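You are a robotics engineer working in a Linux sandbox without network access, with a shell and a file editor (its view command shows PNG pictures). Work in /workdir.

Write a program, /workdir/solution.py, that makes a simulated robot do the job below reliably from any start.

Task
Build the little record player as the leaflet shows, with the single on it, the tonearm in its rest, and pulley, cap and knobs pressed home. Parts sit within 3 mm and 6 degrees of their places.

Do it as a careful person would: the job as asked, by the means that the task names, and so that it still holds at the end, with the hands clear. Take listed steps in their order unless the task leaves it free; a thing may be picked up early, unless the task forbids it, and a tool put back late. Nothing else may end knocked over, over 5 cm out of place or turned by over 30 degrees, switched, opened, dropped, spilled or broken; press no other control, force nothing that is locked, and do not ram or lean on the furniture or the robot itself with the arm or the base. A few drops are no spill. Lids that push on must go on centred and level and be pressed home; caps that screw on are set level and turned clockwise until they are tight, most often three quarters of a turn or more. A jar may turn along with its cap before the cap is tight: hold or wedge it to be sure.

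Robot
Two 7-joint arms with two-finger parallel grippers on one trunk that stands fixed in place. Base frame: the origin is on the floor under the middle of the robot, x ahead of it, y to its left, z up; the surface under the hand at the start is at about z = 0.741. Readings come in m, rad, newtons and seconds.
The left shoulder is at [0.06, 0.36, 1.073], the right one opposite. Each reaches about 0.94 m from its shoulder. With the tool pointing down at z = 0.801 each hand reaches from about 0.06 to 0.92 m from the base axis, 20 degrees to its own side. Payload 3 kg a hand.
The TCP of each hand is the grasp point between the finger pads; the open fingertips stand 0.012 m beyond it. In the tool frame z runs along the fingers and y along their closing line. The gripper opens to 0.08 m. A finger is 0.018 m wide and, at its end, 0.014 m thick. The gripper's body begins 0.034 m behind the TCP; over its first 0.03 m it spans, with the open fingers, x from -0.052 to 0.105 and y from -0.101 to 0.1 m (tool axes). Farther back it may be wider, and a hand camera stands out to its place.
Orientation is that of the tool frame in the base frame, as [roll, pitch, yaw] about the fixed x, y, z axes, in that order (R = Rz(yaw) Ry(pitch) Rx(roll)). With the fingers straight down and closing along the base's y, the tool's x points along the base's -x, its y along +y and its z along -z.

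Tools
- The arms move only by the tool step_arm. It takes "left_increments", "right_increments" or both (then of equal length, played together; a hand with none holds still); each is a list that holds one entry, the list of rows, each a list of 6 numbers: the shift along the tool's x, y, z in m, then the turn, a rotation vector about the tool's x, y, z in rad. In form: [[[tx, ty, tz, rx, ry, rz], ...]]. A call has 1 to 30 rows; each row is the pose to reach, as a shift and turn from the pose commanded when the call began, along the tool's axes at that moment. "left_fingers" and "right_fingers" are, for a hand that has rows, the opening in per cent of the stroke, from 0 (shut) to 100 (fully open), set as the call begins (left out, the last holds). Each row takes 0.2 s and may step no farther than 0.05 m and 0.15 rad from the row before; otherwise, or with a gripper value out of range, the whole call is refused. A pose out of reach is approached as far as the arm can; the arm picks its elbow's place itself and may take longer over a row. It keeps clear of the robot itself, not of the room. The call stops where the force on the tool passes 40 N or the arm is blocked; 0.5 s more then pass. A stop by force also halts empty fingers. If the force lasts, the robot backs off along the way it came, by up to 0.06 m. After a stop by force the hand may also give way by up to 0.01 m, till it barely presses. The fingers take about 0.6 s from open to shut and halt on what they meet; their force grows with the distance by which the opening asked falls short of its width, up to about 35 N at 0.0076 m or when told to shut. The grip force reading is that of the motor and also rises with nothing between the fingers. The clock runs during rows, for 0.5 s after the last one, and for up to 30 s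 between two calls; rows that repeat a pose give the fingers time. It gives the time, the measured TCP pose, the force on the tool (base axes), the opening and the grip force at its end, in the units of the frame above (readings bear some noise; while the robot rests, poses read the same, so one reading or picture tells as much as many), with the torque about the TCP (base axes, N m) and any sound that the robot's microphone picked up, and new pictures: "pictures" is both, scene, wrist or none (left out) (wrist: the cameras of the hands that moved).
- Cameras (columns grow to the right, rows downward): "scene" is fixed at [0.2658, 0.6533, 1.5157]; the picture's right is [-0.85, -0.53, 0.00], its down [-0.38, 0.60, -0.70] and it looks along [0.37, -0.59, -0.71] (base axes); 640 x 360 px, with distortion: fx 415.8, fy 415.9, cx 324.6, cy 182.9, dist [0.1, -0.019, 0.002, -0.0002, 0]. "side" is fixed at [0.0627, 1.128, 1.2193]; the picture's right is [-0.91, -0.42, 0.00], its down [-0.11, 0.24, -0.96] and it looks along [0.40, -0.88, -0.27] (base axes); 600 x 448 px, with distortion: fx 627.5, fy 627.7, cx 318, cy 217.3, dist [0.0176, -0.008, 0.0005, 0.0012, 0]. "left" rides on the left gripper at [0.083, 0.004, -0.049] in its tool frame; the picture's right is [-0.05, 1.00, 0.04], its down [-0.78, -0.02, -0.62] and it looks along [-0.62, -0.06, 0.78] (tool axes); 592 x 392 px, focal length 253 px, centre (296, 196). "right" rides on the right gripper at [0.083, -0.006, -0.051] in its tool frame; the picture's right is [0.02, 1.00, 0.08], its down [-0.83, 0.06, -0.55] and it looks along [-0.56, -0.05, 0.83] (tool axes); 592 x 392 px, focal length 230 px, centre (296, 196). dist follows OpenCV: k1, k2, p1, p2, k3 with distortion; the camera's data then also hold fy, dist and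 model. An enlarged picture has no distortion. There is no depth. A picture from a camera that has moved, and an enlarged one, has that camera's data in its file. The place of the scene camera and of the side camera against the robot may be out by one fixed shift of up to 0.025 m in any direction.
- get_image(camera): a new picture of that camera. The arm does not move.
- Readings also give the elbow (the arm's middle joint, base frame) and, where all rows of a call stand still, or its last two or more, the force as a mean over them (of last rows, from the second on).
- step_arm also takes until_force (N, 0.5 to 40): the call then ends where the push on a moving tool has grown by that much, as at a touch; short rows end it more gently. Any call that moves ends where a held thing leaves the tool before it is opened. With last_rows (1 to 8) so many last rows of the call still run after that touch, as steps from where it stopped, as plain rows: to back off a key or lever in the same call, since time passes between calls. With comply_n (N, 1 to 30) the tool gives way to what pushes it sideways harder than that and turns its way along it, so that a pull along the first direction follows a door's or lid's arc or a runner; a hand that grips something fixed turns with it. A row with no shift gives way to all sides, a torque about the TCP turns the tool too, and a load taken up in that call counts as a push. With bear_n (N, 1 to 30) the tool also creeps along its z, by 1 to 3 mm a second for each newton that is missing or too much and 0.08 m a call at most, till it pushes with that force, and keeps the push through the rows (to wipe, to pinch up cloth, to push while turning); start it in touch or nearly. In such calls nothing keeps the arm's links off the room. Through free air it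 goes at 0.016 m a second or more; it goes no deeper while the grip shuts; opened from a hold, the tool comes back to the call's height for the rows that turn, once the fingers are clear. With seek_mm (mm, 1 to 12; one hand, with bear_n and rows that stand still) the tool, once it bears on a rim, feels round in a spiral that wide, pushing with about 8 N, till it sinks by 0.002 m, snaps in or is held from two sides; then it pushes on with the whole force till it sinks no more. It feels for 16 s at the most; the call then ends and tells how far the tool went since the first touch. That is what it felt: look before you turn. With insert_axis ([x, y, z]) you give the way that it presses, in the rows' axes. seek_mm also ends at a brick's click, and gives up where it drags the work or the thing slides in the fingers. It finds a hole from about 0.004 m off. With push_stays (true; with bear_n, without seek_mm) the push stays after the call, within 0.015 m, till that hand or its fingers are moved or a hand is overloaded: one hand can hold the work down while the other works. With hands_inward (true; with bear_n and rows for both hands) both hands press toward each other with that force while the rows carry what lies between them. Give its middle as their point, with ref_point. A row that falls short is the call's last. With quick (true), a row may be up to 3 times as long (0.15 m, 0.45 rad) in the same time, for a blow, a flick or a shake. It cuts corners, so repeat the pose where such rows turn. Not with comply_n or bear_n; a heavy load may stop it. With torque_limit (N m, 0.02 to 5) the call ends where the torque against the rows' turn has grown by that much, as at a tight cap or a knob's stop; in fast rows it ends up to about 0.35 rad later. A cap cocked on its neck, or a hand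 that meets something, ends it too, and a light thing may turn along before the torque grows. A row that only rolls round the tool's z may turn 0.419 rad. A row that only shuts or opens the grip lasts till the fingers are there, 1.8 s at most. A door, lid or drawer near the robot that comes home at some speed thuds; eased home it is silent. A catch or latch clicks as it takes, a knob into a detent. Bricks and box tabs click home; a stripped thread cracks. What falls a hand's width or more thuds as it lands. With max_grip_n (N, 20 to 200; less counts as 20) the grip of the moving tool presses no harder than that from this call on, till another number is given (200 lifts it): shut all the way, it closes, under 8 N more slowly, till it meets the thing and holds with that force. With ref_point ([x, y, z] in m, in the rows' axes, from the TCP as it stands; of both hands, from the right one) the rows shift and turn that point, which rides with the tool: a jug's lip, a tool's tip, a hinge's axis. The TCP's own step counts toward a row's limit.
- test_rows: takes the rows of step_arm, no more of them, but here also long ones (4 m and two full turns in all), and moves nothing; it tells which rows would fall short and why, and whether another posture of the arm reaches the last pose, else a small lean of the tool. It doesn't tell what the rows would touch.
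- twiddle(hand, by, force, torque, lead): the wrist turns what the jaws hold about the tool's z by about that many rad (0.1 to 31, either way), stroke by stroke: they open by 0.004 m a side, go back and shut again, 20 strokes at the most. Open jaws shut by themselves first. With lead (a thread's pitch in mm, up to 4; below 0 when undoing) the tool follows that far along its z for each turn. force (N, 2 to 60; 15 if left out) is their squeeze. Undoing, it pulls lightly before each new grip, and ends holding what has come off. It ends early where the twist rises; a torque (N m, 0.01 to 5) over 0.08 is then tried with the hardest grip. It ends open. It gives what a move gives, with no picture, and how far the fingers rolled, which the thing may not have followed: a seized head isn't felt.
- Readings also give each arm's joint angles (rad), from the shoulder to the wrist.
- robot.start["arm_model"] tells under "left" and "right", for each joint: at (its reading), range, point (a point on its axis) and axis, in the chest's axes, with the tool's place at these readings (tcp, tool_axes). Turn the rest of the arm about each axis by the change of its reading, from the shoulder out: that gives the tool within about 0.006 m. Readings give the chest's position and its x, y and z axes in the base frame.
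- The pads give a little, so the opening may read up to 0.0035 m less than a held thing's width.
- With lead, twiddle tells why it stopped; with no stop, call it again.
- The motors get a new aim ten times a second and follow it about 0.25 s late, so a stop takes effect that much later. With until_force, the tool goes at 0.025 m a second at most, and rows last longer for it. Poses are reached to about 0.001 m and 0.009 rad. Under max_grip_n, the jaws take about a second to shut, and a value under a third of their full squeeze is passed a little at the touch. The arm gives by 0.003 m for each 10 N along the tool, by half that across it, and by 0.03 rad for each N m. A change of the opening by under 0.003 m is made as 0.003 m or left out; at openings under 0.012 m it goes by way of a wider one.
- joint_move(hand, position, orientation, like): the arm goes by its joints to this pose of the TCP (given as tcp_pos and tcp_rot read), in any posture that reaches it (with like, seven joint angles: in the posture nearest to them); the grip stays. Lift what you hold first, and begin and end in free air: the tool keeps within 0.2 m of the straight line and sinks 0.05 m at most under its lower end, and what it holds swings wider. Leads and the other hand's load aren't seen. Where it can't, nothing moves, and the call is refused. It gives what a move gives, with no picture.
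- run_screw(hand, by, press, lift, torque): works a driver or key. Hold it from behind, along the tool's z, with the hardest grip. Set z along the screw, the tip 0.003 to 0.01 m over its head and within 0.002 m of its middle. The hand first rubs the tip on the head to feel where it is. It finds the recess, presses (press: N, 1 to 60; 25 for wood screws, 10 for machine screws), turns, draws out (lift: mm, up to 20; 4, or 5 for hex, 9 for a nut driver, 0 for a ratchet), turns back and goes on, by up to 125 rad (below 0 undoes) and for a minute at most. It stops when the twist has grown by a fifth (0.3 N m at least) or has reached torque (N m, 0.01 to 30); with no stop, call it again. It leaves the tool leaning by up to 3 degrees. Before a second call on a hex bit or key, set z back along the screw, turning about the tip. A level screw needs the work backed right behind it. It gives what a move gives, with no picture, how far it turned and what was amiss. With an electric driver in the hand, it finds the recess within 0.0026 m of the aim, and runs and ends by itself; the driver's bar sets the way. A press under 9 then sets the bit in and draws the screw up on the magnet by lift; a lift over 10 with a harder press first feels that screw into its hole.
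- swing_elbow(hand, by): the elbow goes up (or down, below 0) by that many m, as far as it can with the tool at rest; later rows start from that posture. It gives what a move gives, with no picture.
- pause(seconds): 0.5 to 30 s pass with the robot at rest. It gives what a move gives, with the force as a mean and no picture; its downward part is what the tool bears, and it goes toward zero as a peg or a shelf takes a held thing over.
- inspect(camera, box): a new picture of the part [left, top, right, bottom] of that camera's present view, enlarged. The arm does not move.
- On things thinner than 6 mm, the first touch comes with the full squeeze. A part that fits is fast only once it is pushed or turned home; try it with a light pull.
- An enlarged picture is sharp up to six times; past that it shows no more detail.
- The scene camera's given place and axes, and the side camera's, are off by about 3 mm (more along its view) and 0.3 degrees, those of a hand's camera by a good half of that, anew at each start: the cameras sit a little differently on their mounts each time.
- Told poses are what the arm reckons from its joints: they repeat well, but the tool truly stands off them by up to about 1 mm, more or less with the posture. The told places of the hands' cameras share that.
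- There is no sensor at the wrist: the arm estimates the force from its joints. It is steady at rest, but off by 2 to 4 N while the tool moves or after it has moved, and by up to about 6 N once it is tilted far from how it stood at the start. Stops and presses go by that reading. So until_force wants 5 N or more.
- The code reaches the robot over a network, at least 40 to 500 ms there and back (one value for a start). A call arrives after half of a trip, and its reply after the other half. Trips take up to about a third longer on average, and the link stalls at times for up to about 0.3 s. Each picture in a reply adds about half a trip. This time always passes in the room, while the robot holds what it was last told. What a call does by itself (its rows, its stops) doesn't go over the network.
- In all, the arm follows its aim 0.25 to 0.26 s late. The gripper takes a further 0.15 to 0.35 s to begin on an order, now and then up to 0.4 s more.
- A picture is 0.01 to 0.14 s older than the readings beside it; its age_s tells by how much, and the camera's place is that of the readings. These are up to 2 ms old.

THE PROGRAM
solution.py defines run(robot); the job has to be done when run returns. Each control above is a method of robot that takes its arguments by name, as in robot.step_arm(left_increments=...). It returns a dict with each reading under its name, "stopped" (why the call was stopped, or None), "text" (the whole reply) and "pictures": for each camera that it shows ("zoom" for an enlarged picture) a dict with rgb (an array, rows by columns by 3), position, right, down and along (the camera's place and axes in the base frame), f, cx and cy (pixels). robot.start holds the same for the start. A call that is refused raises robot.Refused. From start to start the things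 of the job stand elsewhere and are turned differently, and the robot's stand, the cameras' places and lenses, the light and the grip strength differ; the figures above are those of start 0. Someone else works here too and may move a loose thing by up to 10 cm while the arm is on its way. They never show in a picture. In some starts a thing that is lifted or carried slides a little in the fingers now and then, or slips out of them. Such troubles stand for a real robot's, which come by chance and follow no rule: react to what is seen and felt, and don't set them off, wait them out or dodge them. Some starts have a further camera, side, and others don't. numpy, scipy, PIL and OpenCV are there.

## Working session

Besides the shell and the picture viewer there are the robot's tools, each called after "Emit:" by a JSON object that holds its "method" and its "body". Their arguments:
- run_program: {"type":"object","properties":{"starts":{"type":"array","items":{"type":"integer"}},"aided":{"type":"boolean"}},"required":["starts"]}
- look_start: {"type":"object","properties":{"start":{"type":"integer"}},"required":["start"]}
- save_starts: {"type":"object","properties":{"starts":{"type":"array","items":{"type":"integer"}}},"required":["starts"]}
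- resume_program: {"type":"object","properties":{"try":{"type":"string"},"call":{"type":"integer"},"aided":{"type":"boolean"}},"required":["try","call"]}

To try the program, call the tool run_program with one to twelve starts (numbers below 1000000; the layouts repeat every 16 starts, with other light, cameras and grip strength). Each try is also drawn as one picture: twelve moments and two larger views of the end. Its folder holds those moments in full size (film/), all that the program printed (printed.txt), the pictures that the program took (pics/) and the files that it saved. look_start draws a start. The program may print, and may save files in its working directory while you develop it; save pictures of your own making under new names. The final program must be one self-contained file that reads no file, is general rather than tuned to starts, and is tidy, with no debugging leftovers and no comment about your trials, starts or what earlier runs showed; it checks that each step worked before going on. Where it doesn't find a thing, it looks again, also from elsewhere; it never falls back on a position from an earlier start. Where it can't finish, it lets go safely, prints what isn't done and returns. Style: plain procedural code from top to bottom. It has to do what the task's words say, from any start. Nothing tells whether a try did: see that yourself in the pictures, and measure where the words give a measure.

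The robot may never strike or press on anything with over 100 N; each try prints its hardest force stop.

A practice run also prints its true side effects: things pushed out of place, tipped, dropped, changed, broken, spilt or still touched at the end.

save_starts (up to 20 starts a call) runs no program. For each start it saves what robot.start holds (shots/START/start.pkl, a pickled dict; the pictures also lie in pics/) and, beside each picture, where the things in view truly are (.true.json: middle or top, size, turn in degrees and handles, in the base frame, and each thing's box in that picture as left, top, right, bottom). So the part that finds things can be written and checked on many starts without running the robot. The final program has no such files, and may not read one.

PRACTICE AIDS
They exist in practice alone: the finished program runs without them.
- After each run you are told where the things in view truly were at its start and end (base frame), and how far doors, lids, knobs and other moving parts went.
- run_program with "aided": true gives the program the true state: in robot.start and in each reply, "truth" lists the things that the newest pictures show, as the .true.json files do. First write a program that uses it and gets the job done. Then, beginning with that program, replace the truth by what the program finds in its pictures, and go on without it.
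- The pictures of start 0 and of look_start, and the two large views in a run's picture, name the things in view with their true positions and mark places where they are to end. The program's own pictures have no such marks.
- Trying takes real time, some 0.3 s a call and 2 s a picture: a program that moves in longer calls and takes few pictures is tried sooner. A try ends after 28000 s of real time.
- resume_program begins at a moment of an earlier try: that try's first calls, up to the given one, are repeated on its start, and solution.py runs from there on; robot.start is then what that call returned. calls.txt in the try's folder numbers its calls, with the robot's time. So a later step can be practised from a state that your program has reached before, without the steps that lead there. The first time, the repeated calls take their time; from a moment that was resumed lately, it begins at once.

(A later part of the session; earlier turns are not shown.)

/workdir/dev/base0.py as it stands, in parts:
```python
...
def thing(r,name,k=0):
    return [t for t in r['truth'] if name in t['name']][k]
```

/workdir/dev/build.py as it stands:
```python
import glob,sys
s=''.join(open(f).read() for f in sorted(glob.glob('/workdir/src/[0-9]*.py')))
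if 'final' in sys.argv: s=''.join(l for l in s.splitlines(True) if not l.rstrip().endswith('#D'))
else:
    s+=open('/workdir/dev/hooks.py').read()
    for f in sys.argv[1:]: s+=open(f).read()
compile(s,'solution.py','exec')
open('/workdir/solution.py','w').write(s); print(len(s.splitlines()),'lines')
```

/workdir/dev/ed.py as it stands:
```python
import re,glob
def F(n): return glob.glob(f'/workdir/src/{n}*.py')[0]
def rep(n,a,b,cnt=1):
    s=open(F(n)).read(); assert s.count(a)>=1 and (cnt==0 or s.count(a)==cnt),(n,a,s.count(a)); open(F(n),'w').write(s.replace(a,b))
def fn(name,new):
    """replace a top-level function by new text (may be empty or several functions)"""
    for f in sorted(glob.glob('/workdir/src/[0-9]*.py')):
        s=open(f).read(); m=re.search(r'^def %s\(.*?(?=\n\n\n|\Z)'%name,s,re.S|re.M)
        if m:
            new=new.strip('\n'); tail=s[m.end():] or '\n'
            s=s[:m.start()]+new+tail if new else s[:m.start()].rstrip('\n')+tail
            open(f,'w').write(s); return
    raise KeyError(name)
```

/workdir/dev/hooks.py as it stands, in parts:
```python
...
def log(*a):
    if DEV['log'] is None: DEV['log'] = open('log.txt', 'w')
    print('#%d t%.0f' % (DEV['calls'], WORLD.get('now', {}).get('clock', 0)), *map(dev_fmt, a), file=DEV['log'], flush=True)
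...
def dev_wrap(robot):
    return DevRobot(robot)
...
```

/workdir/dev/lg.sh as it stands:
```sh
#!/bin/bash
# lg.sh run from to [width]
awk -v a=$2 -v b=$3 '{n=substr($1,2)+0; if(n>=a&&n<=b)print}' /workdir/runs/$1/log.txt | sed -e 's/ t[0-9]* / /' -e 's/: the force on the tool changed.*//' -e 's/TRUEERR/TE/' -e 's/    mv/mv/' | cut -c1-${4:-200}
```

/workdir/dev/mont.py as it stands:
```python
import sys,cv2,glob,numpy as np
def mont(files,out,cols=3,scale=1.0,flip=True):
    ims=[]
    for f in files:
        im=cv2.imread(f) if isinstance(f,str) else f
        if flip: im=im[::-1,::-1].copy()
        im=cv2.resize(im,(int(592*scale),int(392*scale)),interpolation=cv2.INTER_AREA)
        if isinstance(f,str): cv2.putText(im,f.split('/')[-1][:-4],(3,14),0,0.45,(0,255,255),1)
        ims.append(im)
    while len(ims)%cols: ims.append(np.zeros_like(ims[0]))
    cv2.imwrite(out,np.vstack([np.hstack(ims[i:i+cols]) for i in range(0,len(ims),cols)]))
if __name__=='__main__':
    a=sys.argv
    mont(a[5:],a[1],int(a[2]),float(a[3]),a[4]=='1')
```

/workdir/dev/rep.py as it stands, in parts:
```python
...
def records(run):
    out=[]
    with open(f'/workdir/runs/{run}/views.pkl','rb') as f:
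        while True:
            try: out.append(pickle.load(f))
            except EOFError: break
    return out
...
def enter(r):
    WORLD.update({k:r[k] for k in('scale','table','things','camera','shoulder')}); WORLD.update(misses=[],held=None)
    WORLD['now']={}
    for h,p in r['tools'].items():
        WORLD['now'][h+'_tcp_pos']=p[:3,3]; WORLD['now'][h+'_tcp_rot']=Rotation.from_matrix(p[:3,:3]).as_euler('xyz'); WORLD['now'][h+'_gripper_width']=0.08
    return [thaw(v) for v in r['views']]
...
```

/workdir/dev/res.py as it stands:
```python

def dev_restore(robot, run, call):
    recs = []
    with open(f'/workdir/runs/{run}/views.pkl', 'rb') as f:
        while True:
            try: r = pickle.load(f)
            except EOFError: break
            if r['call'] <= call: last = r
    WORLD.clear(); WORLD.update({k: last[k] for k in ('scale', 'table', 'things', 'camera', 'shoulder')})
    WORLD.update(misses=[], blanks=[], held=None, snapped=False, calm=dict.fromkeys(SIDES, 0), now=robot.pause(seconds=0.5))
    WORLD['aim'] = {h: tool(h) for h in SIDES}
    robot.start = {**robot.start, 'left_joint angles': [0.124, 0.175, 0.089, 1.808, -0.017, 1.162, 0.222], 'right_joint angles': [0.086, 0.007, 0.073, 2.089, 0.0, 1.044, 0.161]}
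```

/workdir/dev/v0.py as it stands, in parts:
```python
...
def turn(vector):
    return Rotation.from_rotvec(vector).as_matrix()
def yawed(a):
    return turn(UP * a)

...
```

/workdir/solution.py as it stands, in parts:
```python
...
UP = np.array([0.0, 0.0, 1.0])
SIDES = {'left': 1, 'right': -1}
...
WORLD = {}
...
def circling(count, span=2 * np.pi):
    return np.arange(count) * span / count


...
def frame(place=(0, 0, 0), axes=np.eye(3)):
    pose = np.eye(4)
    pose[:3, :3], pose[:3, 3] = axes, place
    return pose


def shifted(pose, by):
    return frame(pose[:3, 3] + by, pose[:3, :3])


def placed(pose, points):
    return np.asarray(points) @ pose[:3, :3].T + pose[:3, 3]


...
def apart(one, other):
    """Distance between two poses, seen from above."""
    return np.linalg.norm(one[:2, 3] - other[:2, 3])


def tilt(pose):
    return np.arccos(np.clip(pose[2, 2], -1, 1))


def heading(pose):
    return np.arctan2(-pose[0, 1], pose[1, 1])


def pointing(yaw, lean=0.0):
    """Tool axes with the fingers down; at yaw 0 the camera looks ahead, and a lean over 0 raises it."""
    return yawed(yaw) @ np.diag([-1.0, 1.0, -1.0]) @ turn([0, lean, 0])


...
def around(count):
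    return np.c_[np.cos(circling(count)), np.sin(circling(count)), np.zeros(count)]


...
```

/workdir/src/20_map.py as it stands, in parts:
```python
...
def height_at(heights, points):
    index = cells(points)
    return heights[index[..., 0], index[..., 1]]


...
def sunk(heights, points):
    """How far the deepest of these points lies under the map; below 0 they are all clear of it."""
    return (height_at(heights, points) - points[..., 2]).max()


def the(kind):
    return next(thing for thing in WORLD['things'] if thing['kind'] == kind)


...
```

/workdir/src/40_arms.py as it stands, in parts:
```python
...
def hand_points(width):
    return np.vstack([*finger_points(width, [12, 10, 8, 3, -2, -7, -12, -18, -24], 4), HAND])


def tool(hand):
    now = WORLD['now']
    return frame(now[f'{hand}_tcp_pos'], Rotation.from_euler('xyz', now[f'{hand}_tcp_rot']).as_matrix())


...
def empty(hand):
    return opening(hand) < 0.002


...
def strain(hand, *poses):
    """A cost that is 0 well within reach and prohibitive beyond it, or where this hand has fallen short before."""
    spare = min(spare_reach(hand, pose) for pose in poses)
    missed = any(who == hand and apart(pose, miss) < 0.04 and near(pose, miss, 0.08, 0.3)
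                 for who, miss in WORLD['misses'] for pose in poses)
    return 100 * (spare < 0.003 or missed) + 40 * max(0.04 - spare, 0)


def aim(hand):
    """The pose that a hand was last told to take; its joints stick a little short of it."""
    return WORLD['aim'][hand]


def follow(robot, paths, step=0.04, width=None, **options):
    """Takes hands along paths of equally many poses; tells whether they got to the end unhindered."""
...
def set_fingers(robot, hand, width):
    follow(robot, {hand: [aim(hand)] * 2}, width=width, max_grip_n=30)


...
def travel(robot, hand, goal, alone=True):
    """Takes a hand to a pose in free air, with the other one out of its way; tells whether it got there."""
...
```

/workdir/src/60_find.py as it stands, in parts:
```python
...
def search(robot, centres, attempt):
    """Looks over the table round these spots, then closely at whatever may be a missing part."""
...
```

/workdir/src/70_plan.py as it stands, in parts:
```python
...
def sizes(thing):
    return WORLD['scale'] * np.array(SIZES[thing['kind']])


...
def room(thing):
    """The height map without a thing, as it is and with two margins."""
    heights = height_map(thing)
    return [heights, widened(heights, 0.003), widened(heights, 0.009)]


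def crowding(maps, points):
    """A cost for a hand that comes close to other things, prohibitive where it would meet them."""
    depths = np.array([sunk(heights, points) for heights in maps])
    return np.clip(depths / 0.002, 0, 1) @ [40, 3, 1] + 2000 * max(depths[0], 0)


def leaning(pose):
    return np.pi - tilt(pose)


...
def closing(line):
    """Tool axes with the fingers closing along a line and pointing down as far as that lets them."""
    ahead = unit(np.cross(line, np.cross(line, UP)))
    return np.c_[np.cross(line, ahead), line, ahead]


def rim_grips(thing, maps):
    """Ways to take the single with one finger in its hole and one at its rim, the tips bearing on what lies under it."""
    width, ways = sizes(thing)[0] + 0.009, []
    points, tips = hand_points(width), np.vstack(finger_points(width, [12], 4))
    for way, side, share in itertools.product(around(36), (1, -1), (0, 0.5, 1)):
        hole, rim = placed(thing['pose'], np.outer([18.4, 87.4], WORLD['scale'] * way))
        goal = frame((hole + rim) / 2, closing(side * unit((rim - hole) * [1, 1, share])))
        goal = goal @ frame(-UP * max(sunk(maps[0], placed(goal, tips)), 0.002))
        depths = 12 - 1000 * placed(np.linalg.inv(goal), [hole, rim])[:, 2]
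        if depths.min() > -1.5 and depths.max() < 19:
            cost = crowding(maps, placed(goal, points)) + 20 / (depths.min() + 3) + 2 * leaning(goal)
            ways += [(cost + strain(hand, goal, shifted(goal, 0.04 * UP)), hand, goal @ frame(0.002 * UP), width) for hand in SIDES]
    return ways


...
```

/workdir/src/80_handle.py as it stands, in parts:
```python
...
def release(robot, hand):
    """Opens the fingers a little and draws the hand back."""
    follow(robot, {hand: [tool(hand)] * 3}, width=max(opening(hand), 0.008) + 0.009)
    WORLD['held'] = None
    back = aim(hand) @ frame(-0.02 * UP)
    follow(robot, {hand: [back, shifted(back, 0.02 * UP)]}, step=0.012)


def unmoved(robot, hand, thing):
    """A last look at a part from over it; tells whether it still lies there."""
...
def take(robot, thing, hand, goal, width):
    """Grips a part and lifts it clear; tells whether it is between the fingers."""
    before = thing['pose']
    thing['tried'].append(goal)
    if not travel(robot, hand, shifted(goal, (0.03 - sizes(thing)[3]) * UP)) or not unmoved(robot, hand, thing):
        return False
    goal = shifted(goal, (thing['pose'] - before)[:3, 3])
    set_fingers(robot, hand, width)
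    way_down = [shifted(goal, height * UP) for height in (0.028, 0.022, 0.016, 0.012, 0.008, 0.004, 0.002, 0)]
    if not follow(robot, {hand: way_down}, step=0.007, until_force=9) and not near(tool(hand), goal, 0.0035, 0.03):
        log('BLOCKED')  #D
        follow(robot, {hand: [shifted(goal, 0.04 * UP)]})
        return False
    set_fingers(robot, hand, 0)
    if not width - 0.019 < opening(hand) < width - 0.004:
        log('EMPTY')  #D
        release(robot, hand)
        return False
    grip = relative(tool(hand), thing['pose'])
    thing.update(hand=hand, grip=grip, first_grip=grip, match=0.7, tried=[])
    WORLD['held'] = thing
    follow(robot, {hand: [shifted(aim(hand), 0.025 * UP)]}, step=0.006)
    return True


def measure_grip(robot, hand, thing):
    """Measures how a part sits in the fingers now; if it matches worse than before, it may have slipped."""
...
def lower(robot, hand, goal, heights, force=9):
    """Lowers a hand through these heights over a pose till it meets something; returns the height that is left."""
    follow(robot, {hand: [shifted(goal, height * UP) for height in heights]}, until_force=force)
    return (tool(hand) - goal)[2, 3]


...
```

```bash
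cd /workdir && dev/lg.sh 020_start34 421 432 170 | sed 's/ q .*//' | tail -12; dev/lg.sh 020_start34 446 449 170 | sed 's/ q .*//'; dev/lg.sh 020_start34 458 458 170 | sed 's/ q .*//';  dev/lg.sh 020_start34 494 503 170 | sed 's/ q .*//'; dev/lg.sh 020_start34 521 526 170 | sed 's/ q .*//'; python dev/mont.py /tmp/m.png 3 0.7 1 runs/020_start34/o427*held* runs/020_start34/o446*pre* runs/020_start34/o454*id*0.jpg runs/020_start34/o52[0-4]*pre* runs/020_start39/o568*id*
```

```text
#422 before grip 0.812 [0.16 0.2 0.16] TE [0.4 -0.4 0.4] tilt 11
#423mv r <699.4 -266.2 827.8 y-50 t179.9> err [-0.07 0.34 0.06] F [0 -0.7 1.4] w72.9 g0
#424mv r <700.5 -266.8 798.8 y-50 t179.6> err [0.86 -0.4 1.85] F [-1.4 -0.3 5.2] w72.9 g0
#425mv r <700.7 -266.8 798.9 y-50 t179.7> err [0.93 -0.34 1.67] F [1.1 -1.1 5] w62.7 g27
#426mv r <699.9 -265.9 822.3 y-50 t179.6> err [-0.01 0.61 -0.18] F [0 0.4 -0.4] w62.7 g27
#427 held [0.86] change [-1.04 -0.1 0.17] [-0.2 1.42 0.28] TE [0.1 0.5 0.2] tilt 11
#427 destination 1.28 <645.6 21.6 833.3 y-53 t169.0> True
#428mv r <700.0 -248.8 853.3 y-50 t179.4> err [-0.4 -10.9 -16] F [-0.3 0.8 0.2] w35.0 g0 stopped in row 3 (right hand): the held thing left the tool; the commanded pose i
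#430mv r <700.0 -248.8 853.3 y-50 t179.4> err [0 0 0] F [-0.6 0.5 0.3] w5.9 g0
#431mv r <700.0 -248.8 853.3 y-50 t179.4> err [0 0 0] F [-0.7 0.5 0.4] w0.0 g8
#432 DROPPED single <700.0 -248.8 853.3 y-50 t179.4>
#432 LOST <700.0 -248.8 853.3 y-50 t179.4>
#446 before grip 0.919 [-0.03 0.57 -0.26] TE [0 0.3 -0.1] tilt 18
#447mv r <736.4 -241.2 821.2 y-39 t162.1> err [-0.09 -0.08 -0.06] F [0.4 -1.2 0] w72.6 g0
#448mv r <737.3 -240.6 803.6 y-39 t162.6> err [0.82 0.03 13.6] F [-0.1 -0.3 2] w72.6 g0 stopped in row 6 (right hand)
#448 BLOCKED
#449mv r <736.0 -240.7 829.5 y-39 t161.6> err [-0.48 -0.07 -0.5] F [-0.5 0.2 -1.6] w72.6 g0
#458mv r <768.8 -251.8 799.9 y2 t166.5> err [0.26 -0.22 14] F [-0.5 -0.9 0] w72.6 g0 stopped in row 6 (right hand)
#458 BLOCKED
#494 identify <772.7 -204.6 773.5 y5 t17.7> sing0.81 sing0.81 sing0.80 sing0.80 sing0.40 TE [-0.3 -0.6 0.5] tilt 18
#494 == single aside 270 above -40.1 angle 17.7
#494 grip single 3.86 right <784.9 -251.5 780.0 y14 t172.4> 0.0728
#495mv r <785.3 -251.7 811.8 y14 t172.6> err [0.42 -0.18 0.92] F [-1 0.2 0.8] w79.5 g0
#496 before grip 0.868 [0.03 0.13 -0.24] TE [-0.2 -0.4 0.3] tilt 18
#497mv r <785.0 -251.8 811.4 y14 t172.6> err [0.05 -0.25 0.35] F [-1.1 0.2 0.1] w72.6 g0
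#498mv r <785.1 -251.7 779.7 y14 t172.6> err [0.2 -0.31 -0.02] F [-0.4 1.2 -0.8] w72.6 g0
#499mv r <785.1 -251.8 779.8 y14 t172.6> err [0.17 -0.36 0.08] F [-0.2 1.4 -0.8] w64.7 g25
#500mv r <785.1 -251.6 805.1 y14 t172.6> err [0.14 -0.11 0.37] F [-0.7 1.4 -0.1] w64.7 g26
#501 held [0.85] change [0.04 -0.99 -0.23] [-0.04 0.42 0.01] TE [-0 -0.2 -0.1] tilt 18
#501 destination 2.06 <691.3 2.6 840.7 y7 t163.7> True
#502mv r <772.8 -195.3 871.2 y13 t173.2> err [81.5 -198 2.04] F [0.4 1.3 -1.1] w50.8 g0 stopped in row 5 (right hand): the held thing left the tool; the commanded pose is
#503 LOST <773.0 -194.9 871.1 y13 t173.2>
#521mv r <752.0 -144.9 947.5 y-0 t173.2> err [0.29 0.44 -0.04] F [-0.1 -0.2 0.8] w79.9 g0
#522 identify <788.4 -208.7 768.3 y1 t20.2> sing0.80 sing0.80 sing0.33 sing0.29 sing0.25 TE [0.4 0.3 0.3] tilt 20
#522 == single aside 279 above -45.3 angle 20.2
#522 grip single 3.09 right <745.2 -224.2 785.2 y-70 t159.8> 0.0728
#523mv r <745.3 -225.1 816.3 y-70 t160.0> err [0.09 -0.86 0.2] F [1 -1.3 1.8] w79.9 g0
#524 before grip 0.883 [-0.28 0.28 -0.11] TE [0.1 0.6 0.2] tilt 20
#525mv r <745.1 -223.9 816.3 y-70 t160.0> err [-0.13 0.47 0.17] F [0.9 -1.1 1.7] w72.6 g0
#526mv r <746.9 -223.7 798.4 y-70 t160.2> err [1.97 0.26 13.3] F [1.2 0 3.6] w72.6 g0 stopped in row 7 (right hand)
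#526 BLOCKED
```

View /tmp/m.png

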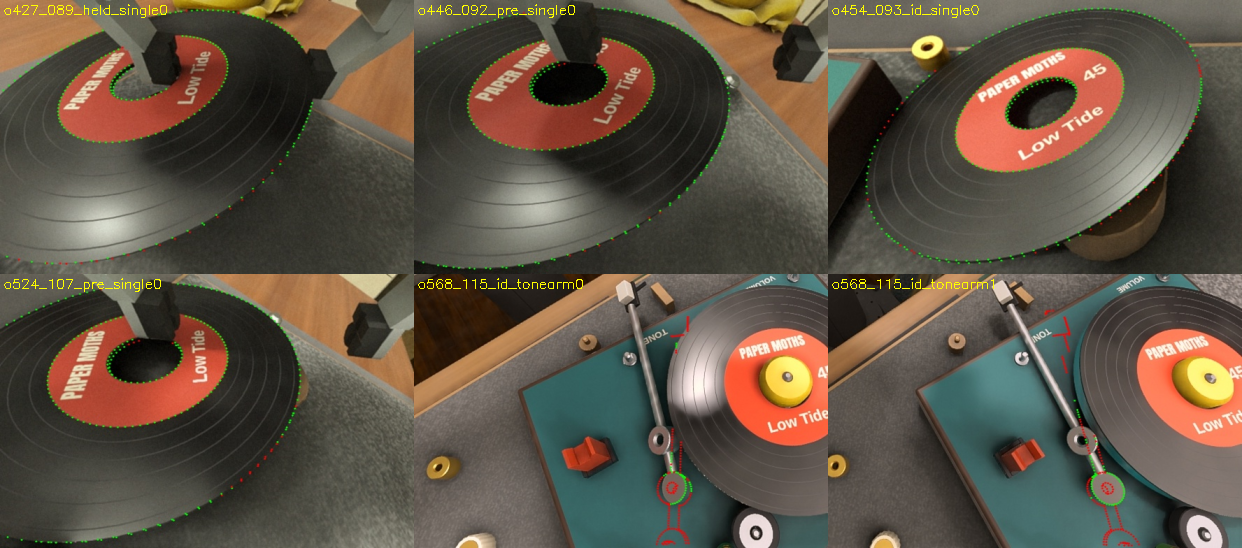

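```bash
cd /workdir && python - <<'EOF'
import re,glob,numpy as np
for f in sorted(glob.glob('runs/0[12][0248]_*/log.txt')):
    if f[5:8] not in('012','014','018','020'): continue
    L=open(f).read().split('\n'); kind='';out=[];n=0;g=[]
    for i,l in enumerate(L):
        m=re.search(r'== (\w+)',l)
        if m: kind=m[1]
        if ' grip ' in l and 'before' not in l: n+=1
        m=re.search(r'held \[(.*?)\] change \[(.*?)\] \[(.*?)\]',l)
        if m:
            s,a,b=[np.array(m[k].split(),float) for k in(1,2,3)]
            if s.max()>0.5 and (np.linalg.norm(a)>2.6 or np.linalg.norm(b)>4) and not(kind=='single' and f[5:8]<'016'): out.append(f'{kind[:4]}{a[[0,2]].round().astype(int).tolist()}{b.round().astype(int).tolist()}'.replace(' ',''))
        if ' LOST ' in l and ('DROPPED' not in L[i-1] or any('left the tool' in x for x in L[i-4:i-3])): out.append('LOST-'+kind[:4])
    print(f[5:-8],n,*out)
EOF
```

```text
012_start0 9
012_start10 9 idle[0,0][0,-4,0]
012_start11 9
012_start13 2
012_start14 9
012_start15 2
012_start2 14
012_start3 10
012_start5 7
012_start7 10
012_start8 14 cap[-2,-1][0,-18,0]
012_start9 2
014_start12 14 rest[-3,2][0,0,1] cap[-2,-1][0,-20,0]
014_start16 14 LOST-ring ring[0,0][0,0,6] pull[-2,2][0,3,0]
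014_start19 6
014_start21 7
014_start23 14
014_start25 14
014_start26 16 LOST-pull LOST-plat
014_start27 14 LOST-idle cap[-1,-1][0,-22,0]
014_start29 6
014_start30 13
014_start31 6
018_start17 14
018_start18 15
018_start19 15 tone[0,-1][-2,4,0]
018_start20 14
018_start21 15 sing[-6,-1][0,5,-1]
018_start22 15
018_start24 15
018_start28 14
018_start31 17 tone[5,-1][-1,0,0] tone[-5,-2][0,-8,0] knob[-1,1][0,0,14]
018_start45 20 LOST-sing LOST-sing sing[3,0][0,0,0] LOST-tone LOST-knob
020_start32 1
020_start33 7
020_start34 23 LOST-sing LOST-sing
020_start36 1
020_start38 8
020_start39 18 rest[-2,2][0,0,-1] tone[1,-2][0,0,0]
```

```bash
cd /workdir && cat > dev/x_hold.py <<'EOF'

def run(robot):
    robot = dev_wrap(robot); dev_restore(robot, '020_start34', 427)
    th = WORLD['held'] = the('single'); hand = 'right'
    for k in range(2):
        WORLD['now'] = robot.pause(seconds=5); measure_grip(robot, hand, th)
    a = aim(hand); b = shifted(a, [0, 0.08, 0.06])
    for step in (0.005, 0.01, 0.02, 0.03, 0.04, 0.04):
        for p in (b, a):
            if empty(hand): return
            follow(robot, {hand: [p]}, step=step); measure_grip(robot, hand, th)
EOF
python dev/build.py dev/res.py dev/x_hold.py; sed -n 425,429p runs/020_start34/calls.txt | cut -c1-200
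```

```text
1674 lines
425 870.0 s step_arm
426 871.6 s step_arm
427 871.8 s inspect
428 873.2 s step_arm
429 875.8 s pause
```

Emit:
{"method": "resume_program", "body": {"try": "020_start34", "call": 427, "aided": true}}

```text
start 34: the program ran to its end; ended at 888 s after 8 calls; force stops 0; side effects: none; picture: runs/021_start34/film.png
truly, at the start (base frame, m): record player plinth middle [0.684, 0.013, 0.794], turned -93.0 degrees; idler wheel middle [0.524, 0.276, 0.753], turned -35.0 degrees; white bearing ring middle [0.471, 0.184, 0.75], turned -127.0 degrees; spoked platter middle [0.672, 0.308, 0.756], turned -129.0 degrees; yellow single adaptor middle [0.503, 0.18, 0.755], turned 68.0 degrees; vinyl single middle [0.73, -0.241, 0.782], turned -51.0 degrees; arm pillar middle [0.483, -0.093, 0.753], turned -164.0 degrees; red arm rest middle [0.493, -0.132, 0.758], turned -177.0 degrees; tonearm middle [0.53, 0.025, 0.771], turned -173.0 degrees; brass counterweight middle [0.804, -0.132, 0.755], turned 80.0 degrees; motor pulley middle [0.612, 0.192, 0.755], turned 22.0 degrees; steel pivot cap middle [0.747, -0.335, 0.756], turned 128.0 degrees; cream knob middle [0.529, -0.21, 0.756], turned -38.0 degrees; cream knob middle [0.554, -0.175, 0.756], turned 46.0 degrees; record player project board middle [0.647, 0.019, 0.763], turned -83.0 degrees
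truly, at the end (base frame, m): record player plinth middle [0.683, 0.013, 0.794], turned -93.0 degrees; idler wheel middle [0.748, -0.019, 0.803], turned -37.0 degrees; white bearing ring middle [0.685, 0.05, 0.794], turned 175.0 degrees; spoked platter middle [0.685, 0.05, 0.805], turned -138.0 degrees; yellow single adaptor middle [0.686, 0.051, 0.818], turned 64.0 degrees; vinyl single middle [0.802, -0.22, 0.766], turned -46.0 degrees; arm pillar middle [0.483, -0.093, 0.753], turned -164.0 degrees; red arm rest middle [0.493, -0.132, 0.758], turned -177.0 degrees; tonearm middle [0.53, 0.025, 0.771], turned -173.0 degrees; brass counterweight middle [0.805, -0.131, 0.755], turned 81.0 degrees; motor pulley middle [0.749, -0.041, 0.803], turned 168.0 degrees; steel pivot cap middle [0.747, -0.335, 0.756], turned 128.0 degrees; cream knob middle [0.529, -0.21, 0.756], turned -38.0 degrees; cream knob middle [0.554, -0.175, 0.756], turned 46.0 degrees; record player project board middle [0.647, 0.019, 0.763], turned -83.0 degrees; duster middle [0.887, -0.516, 0.754], its own corners [[0.827, -0.503, 0.752], [0.842, -0.583, 0.74], [0.959, -0.442, 0.74], [0.899, -0.377, 0.742]], 32% lying open
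```

```bash
cd /workdir && dev/lg.sh $(ls runs | tail -1) 0 60 170 | sed 's/ q .*//'
```

```text
#3 held [0.87] change [-1.07 -0.38 -0.33] [-0.15 1.34 0.26] TE [-0.2 0.3 0.1] tilt 11
#5 held [0.88] change [0.01 -0 0.03] [0.05 0.01 0] TE [-0.2 0.3 0.1] tilt 11
#6mv r <700.3 -257.2 828.2 y-50 t179.7> err [0.5 -71.3 -53.5] F [0 -0.3 0.2] w48.8 g0 stopped in row 3 (right hand): the held thing left the tool; the commanded pose is n
#8 held [0.06 0.14 0.14] change [-0.21 -0.29 -0.77] [-0.11 7.02 -0.19] TE [-65.8 -7.2 49.4] tilt 19
```

```bash
cd /workdir && cat > src/85_single.py <<'EOF'


# ---------------------------------------------------------------- freeing the single from its stand

# The way of the single's rim as it is tipped over the peg and pushed on till it leans on the stand: rise and push.
PRISE = np.array([(0, 1), (6, 1.2), (12, 1.5), (17.5, 4.2), (23, 7), (40, 24), (40, 32), (28, 58)]) / 1000


def pegged(thing):
    """Whether the single still sits on its stand, whose peg fills its hole."""
    stand = the('board')['pose'] @ frame(WORLD['scale'] * np.array([290, 55, 36]))
    return thing['kind'] == 'single' and apart(thing['pose'], stand) < 0.02 and tilt(thing['pose']) < 0.12


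def prising(thing, angle, facing, rise, push):
    """The tool pose whose outer pad has raised the single's rim and pushed it in, with the inner tip clear of the peg."""
    scale, width, depth = WORLD['scale'], sizes(thing)[0] + 0.004, 0.015
    out = np.sqrt((117.4 * scale) ** 2 - rise ** 2) - 30 * scale - push
    roll = np.arcsin(max(6 * scale + 0.001 + depth - rise, 0) / width)
    rim = frame(thing['pose'][:3, 3], yawed(angle)) @ frame([0, out, rise], turn([-roll, 0, 0]))
    return rim @ frame(axes=pointing(np.pi * (facing < 0))) @ frame([0, -facing * width / 2, depth - 0.012])


def slide_cost(thing, angle, maps):
    """A cost for what the single would meet, or for the board that it would leave, if pushed from this side."""
    origin, felt = frame(thing['pose'][:3, 3], yawed(angle)), the('board')['pose'][2, 3]
    disc = WORLD['scale'] * np.vstack([radius * around(72) for radius in (52, 64, 76, 87.4)])
    points = np.vstack([placed(origin @ frame([0, -push, rise], turn([slope, 0, 0])), disc)
                        for push, rise, slope in ((0.025, 0.002, 0.41), (0.06, -0.004, 0.33))])
    points = points[np.linalg.norm(points - origin[:3, 3], axis=1) > 0.045]
    meets = [sunk(heights, points) > 0 for heights in maps]
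    return np.dot(meets, [8, 2, 1]) + 300 * max(sunk(maps[0], points), 0) + 1.5 * (height_at(maps[0], points).min() < felt - 0.005)


def prise(robot, thing):
    """Tips the single up by its rim and pushes it over the peg, so that its hole is free for a finger."""
    maps, width, before, ways = room(thing), sizes(thing)[0] + 0.004, thing['pose'], []
    for hand, angle, facing in itertools.product(SIDES, circling(36), (1, -1)):
        poses = [prising(thing, angle, facing, *point) for point in [(0, -0.005), *PRISE]]
        cost = strain(hand, *poses, shifted(poses[0], 0.04 * UP)) + 0.1 * abs(heading(poses[0]))
        cost += max(crowding(maps, placed(pose, hand_points(width)) + 0.002 * UP) for pose in poses)
        cost += slide_cost(thing, angle, maps) + 3 * sum(apart(poses[0], other) < 0.03 for other in thing['tried'])
        ways.append((cost, hand, angle, facing))
    _, hand, angle, facing = min(ways)
    start = prising(thing, angle, facing, 0, -0.005)
    log('prise', *min(ways), start)  #D
    thing['tried'].append(start)
    if not travel(robot, hand, shifted(start, 0.04 * UP)) or not unmoved(robot, hand, thing):
        return
    thing['pose'] = before
    set_fingers(robot, hand, width)
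    if lower(robot, hand, start, np.linspace(0.035, 0, 8)) < 0.002:
        follow(robot, {hand: [prising(thing, angle, facing, 0, 0.005)]}, step=0.0005, until_force=5)
        touch = (start - tool(hand))[:3, 3] @ yawed(angle)[:, 1] - 0.005
        log('touch', touch * 1000)  #D
        path = [prising(thing, angle, facing, rise, touch + push) for rise, push in PRISE]
        follow(robot, {hand: path}, step=0.002, until_force=20)
    release(robot, hand)
EOF
cd dev && python - <<'EOF'
from ed import *
rep('70',"placed(goal, tips)), 0.002))","placed(goal, tips)), 0.003))")
rep('70',"+ 20 / (depths.min() + 3) + 2 * leaning(goal)","+ 30 / (depths.min() + 3) + 0.4 * np.ptp(depths) + leaning(goal)")
rep('80','''    before = thing['pose']
    thing['tried'].append(goal)
    if not travel(robot, hand, shifted(goal, (0.03 - sizes(thing)[3]) * UP)) or''','''    before, back = thing['pose'], -closing(goal[:3, 1])[:, 2]
    thing['tried'].append(goal)
    if not travel(robot, hand, shifted(goal, (0.03 - sizes(thing)[3]) * back)) or''')
rep('80',"[shifted(goal, height * UP) for height in (0.028,","[shifted(goal, height * back) for height in (0.028,")
rep('80',"follow(robot, {hand: [shifted(goal, 0.04 * UP)]})","follow(robot, {hand: [shifted(goal, 0.04 * back)]})")
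EOF
cat > t_prise.py <<'EOF'
from t_plan import *
off.log=P; off.travel=lambda *a: False
for run in sys.argv[1:]:
    try:
        R=[r for r in records(run) if r['tag']=='id' and r['items'][0][0]=='single' and any(t['kind']=='single' and 'seat' in t for t in r['things'])][0]
    except IndexError: continue
    enter(R); th=the('single'); th['pose']=R['items'][0][1]; print(run,end=' '); t=time.time(); prise(None,th)
    m=room(th); print('   ',' '.join('%d'%slide_cost(th,a,m) for a in circling(36)),'%.1fs'%(time.time()-t))
EOF
python t_prise.py $(cd ../runs; ls -d 018* 014_start{16,23,25,26,27,30})
```

```text
014_start16 prise 0.1222 right 5.061 1 <692.3 -282.0 792.9 y-70.0 t161.7>
    1 1 1 1 1 1 1 1 1 1 1 1 2 4 23 24 22 22 22 22 22 22 22 14 13 12 1 0 0 0 0 1 1 1 1 1 0.6s
014_start23 prise 1.14 right 4.538 -1 <684.1 -220.6 783.3 y80.0 t161.6>
    1 1 1 1 4 14 15 17 18 19 19 19 19 19 18 17 14 12 3 11 12 12 12 12 11 11 1 1 0 0 1 1 1 1 1 1 0.6s
014_start25 prise 0.0873 right 5.41 1 <729.4 -211.8 793.0 y-50.0 t161.6>
    1 1 1 1 1 1 1 1 1 1 1 1 1 1 1 2 2 3 3 1 1 11 13 14 14 14 14 14 12 11 1 0 1 1 1 1 0.6s
014_start26 prise 2.043 right 0.8727 1 <494.5 -399.5 791.4 y50.0 t161.6>
    13 1 1 1 1 1 2 13 14 14 14 18 20 22 23 24 22 22 22 22 22 22 20 11 12 14 14 14 14 14 14 14 15 15 15 15 0.6s
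014_start27 prise 0.1047 right 5.236 1 <725.8 -276.7 785.2 y-60.0 t162.3>
    1 1 1 1 1 1 1 1 1 1 12 14 14 14 14 14 23 23 23 23 22 11 12 12 12 12 11 11 1 1 0 1 1 1 1 1 0.6s
014_start30 prise 0 right 3.142 -1 <586.8 -270.2 781.2 y-0.0 t161.6>
    1 1 1 1 1 1 2 12 13 14 14 14 13 13 12 1 1 0 0 0 0 0 0 0 0 0 0 0 1 16 18 20 20 19 4 1 0.6s
018_start17 prise 0 right 3.142 -1 <649.0 -214.7 798.5 y-0.0 t162.3>
    15 15 15 15 14 13 1 1 1 1 1 1 1 1 1 1 1 0 0 0 0 0 0 0 0 0 1 20 21 21 21 3 2 1 13 14 0.5s
018_start18 prise 0.6817 right 4.189 -1 <776.2 -268.2 790.0 y60.0 t161.5>
    15 15 15 15 14 13 1 1 1 1 1 2 13 21 22 23 24 22 22 22 22 22 21 3 0 0 0 0 0 0 0 1 1 13 14 14 0.6s
018_start19 prise 0.0175 right 3.316 -1 <645.8 -350.6 796.6 y10.0 t162.1>
    14 4 1 1 1 1 1 1 1 1 1 1 1 1 1 2 1 1 1 0 0 0 0 1 1 0 0 0 0 0 1 1 13 14 14 14 0.6s
018_start20 prise 1.018 right 2.967 -1 <668.6 -334.2 798.0 y-10.0 t161.8>
    13 1 1 1 1 1 1 1 1 1 1 1 1 1 1 1 2 1 11 12 11 15 17 18 18 18 17 16 14 13 13 14 14 15 14 14 0.6s
018_start21 prise 0.1222 right 4.363 -1 <655.0 -467.5 794.1 y70.0 t162.0>
    1 1 1 1 1 1 1 1 1 1 4 22 23 24 24 22 22 22 22 22 22 22 21 19 1 0 0 0 0 0 1 4 13 13 12 1 0.6s
018_start22 prise 0.1047 right 4.189 -1 <715.4 -367.8 792.3 y60.0 t162.4>
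    14 14 14 14 14 13 12 1 1 1 1 1 4 15 17 18 19 17 17 17 16 15 12 1 0 0 0 0 11 12 14 16 16 16 15 14 0.6s
018_start24 prise 0.1047 right 5.236 1 <643.1 -270.3 800.7 y-60.0 t161.6>
    1 1 1 1 1 1 1 1 1 1 12 13 15 16 16 24 22 22 22 22 3 12 13 13 13 3 1 0 0 0 0 1 1 1 1 1 0.6s
018_start28 prise 0.1047 right 5.236 1 <598.6 -326.1 794.2 y-60.0 t162.2>
    1 1 1 1 1 1 1 1 1 1 1 1 1 1 12 13 13 14 14 14 13 18 19 20 21 20 18 18 1 0 0 1 1 1 1 1 0.6s
018_start31 prise 1.57 right 0.6981 1 <736.7 -189.3 789.3 y40.0 t162.4>
    1 1 1 1 1 1 1 1 1 1 1 1 1 1 2 24 23 23 23 22 12 13 13 14 14 14 14 14 14 13 12 4 1 1 1 1 0.6s
018_start45 prise 0 right 3.142 -1 <751.2 -357.1 796.6 y-0.0 t162.4>
    13 4 1 1 1 1 1 1 12 14 15 16 16 16 15 15 12 11 0 3 17 18 18 18 18 13 14 14 14 13 14 16 16 16 15 15 0.6s
```

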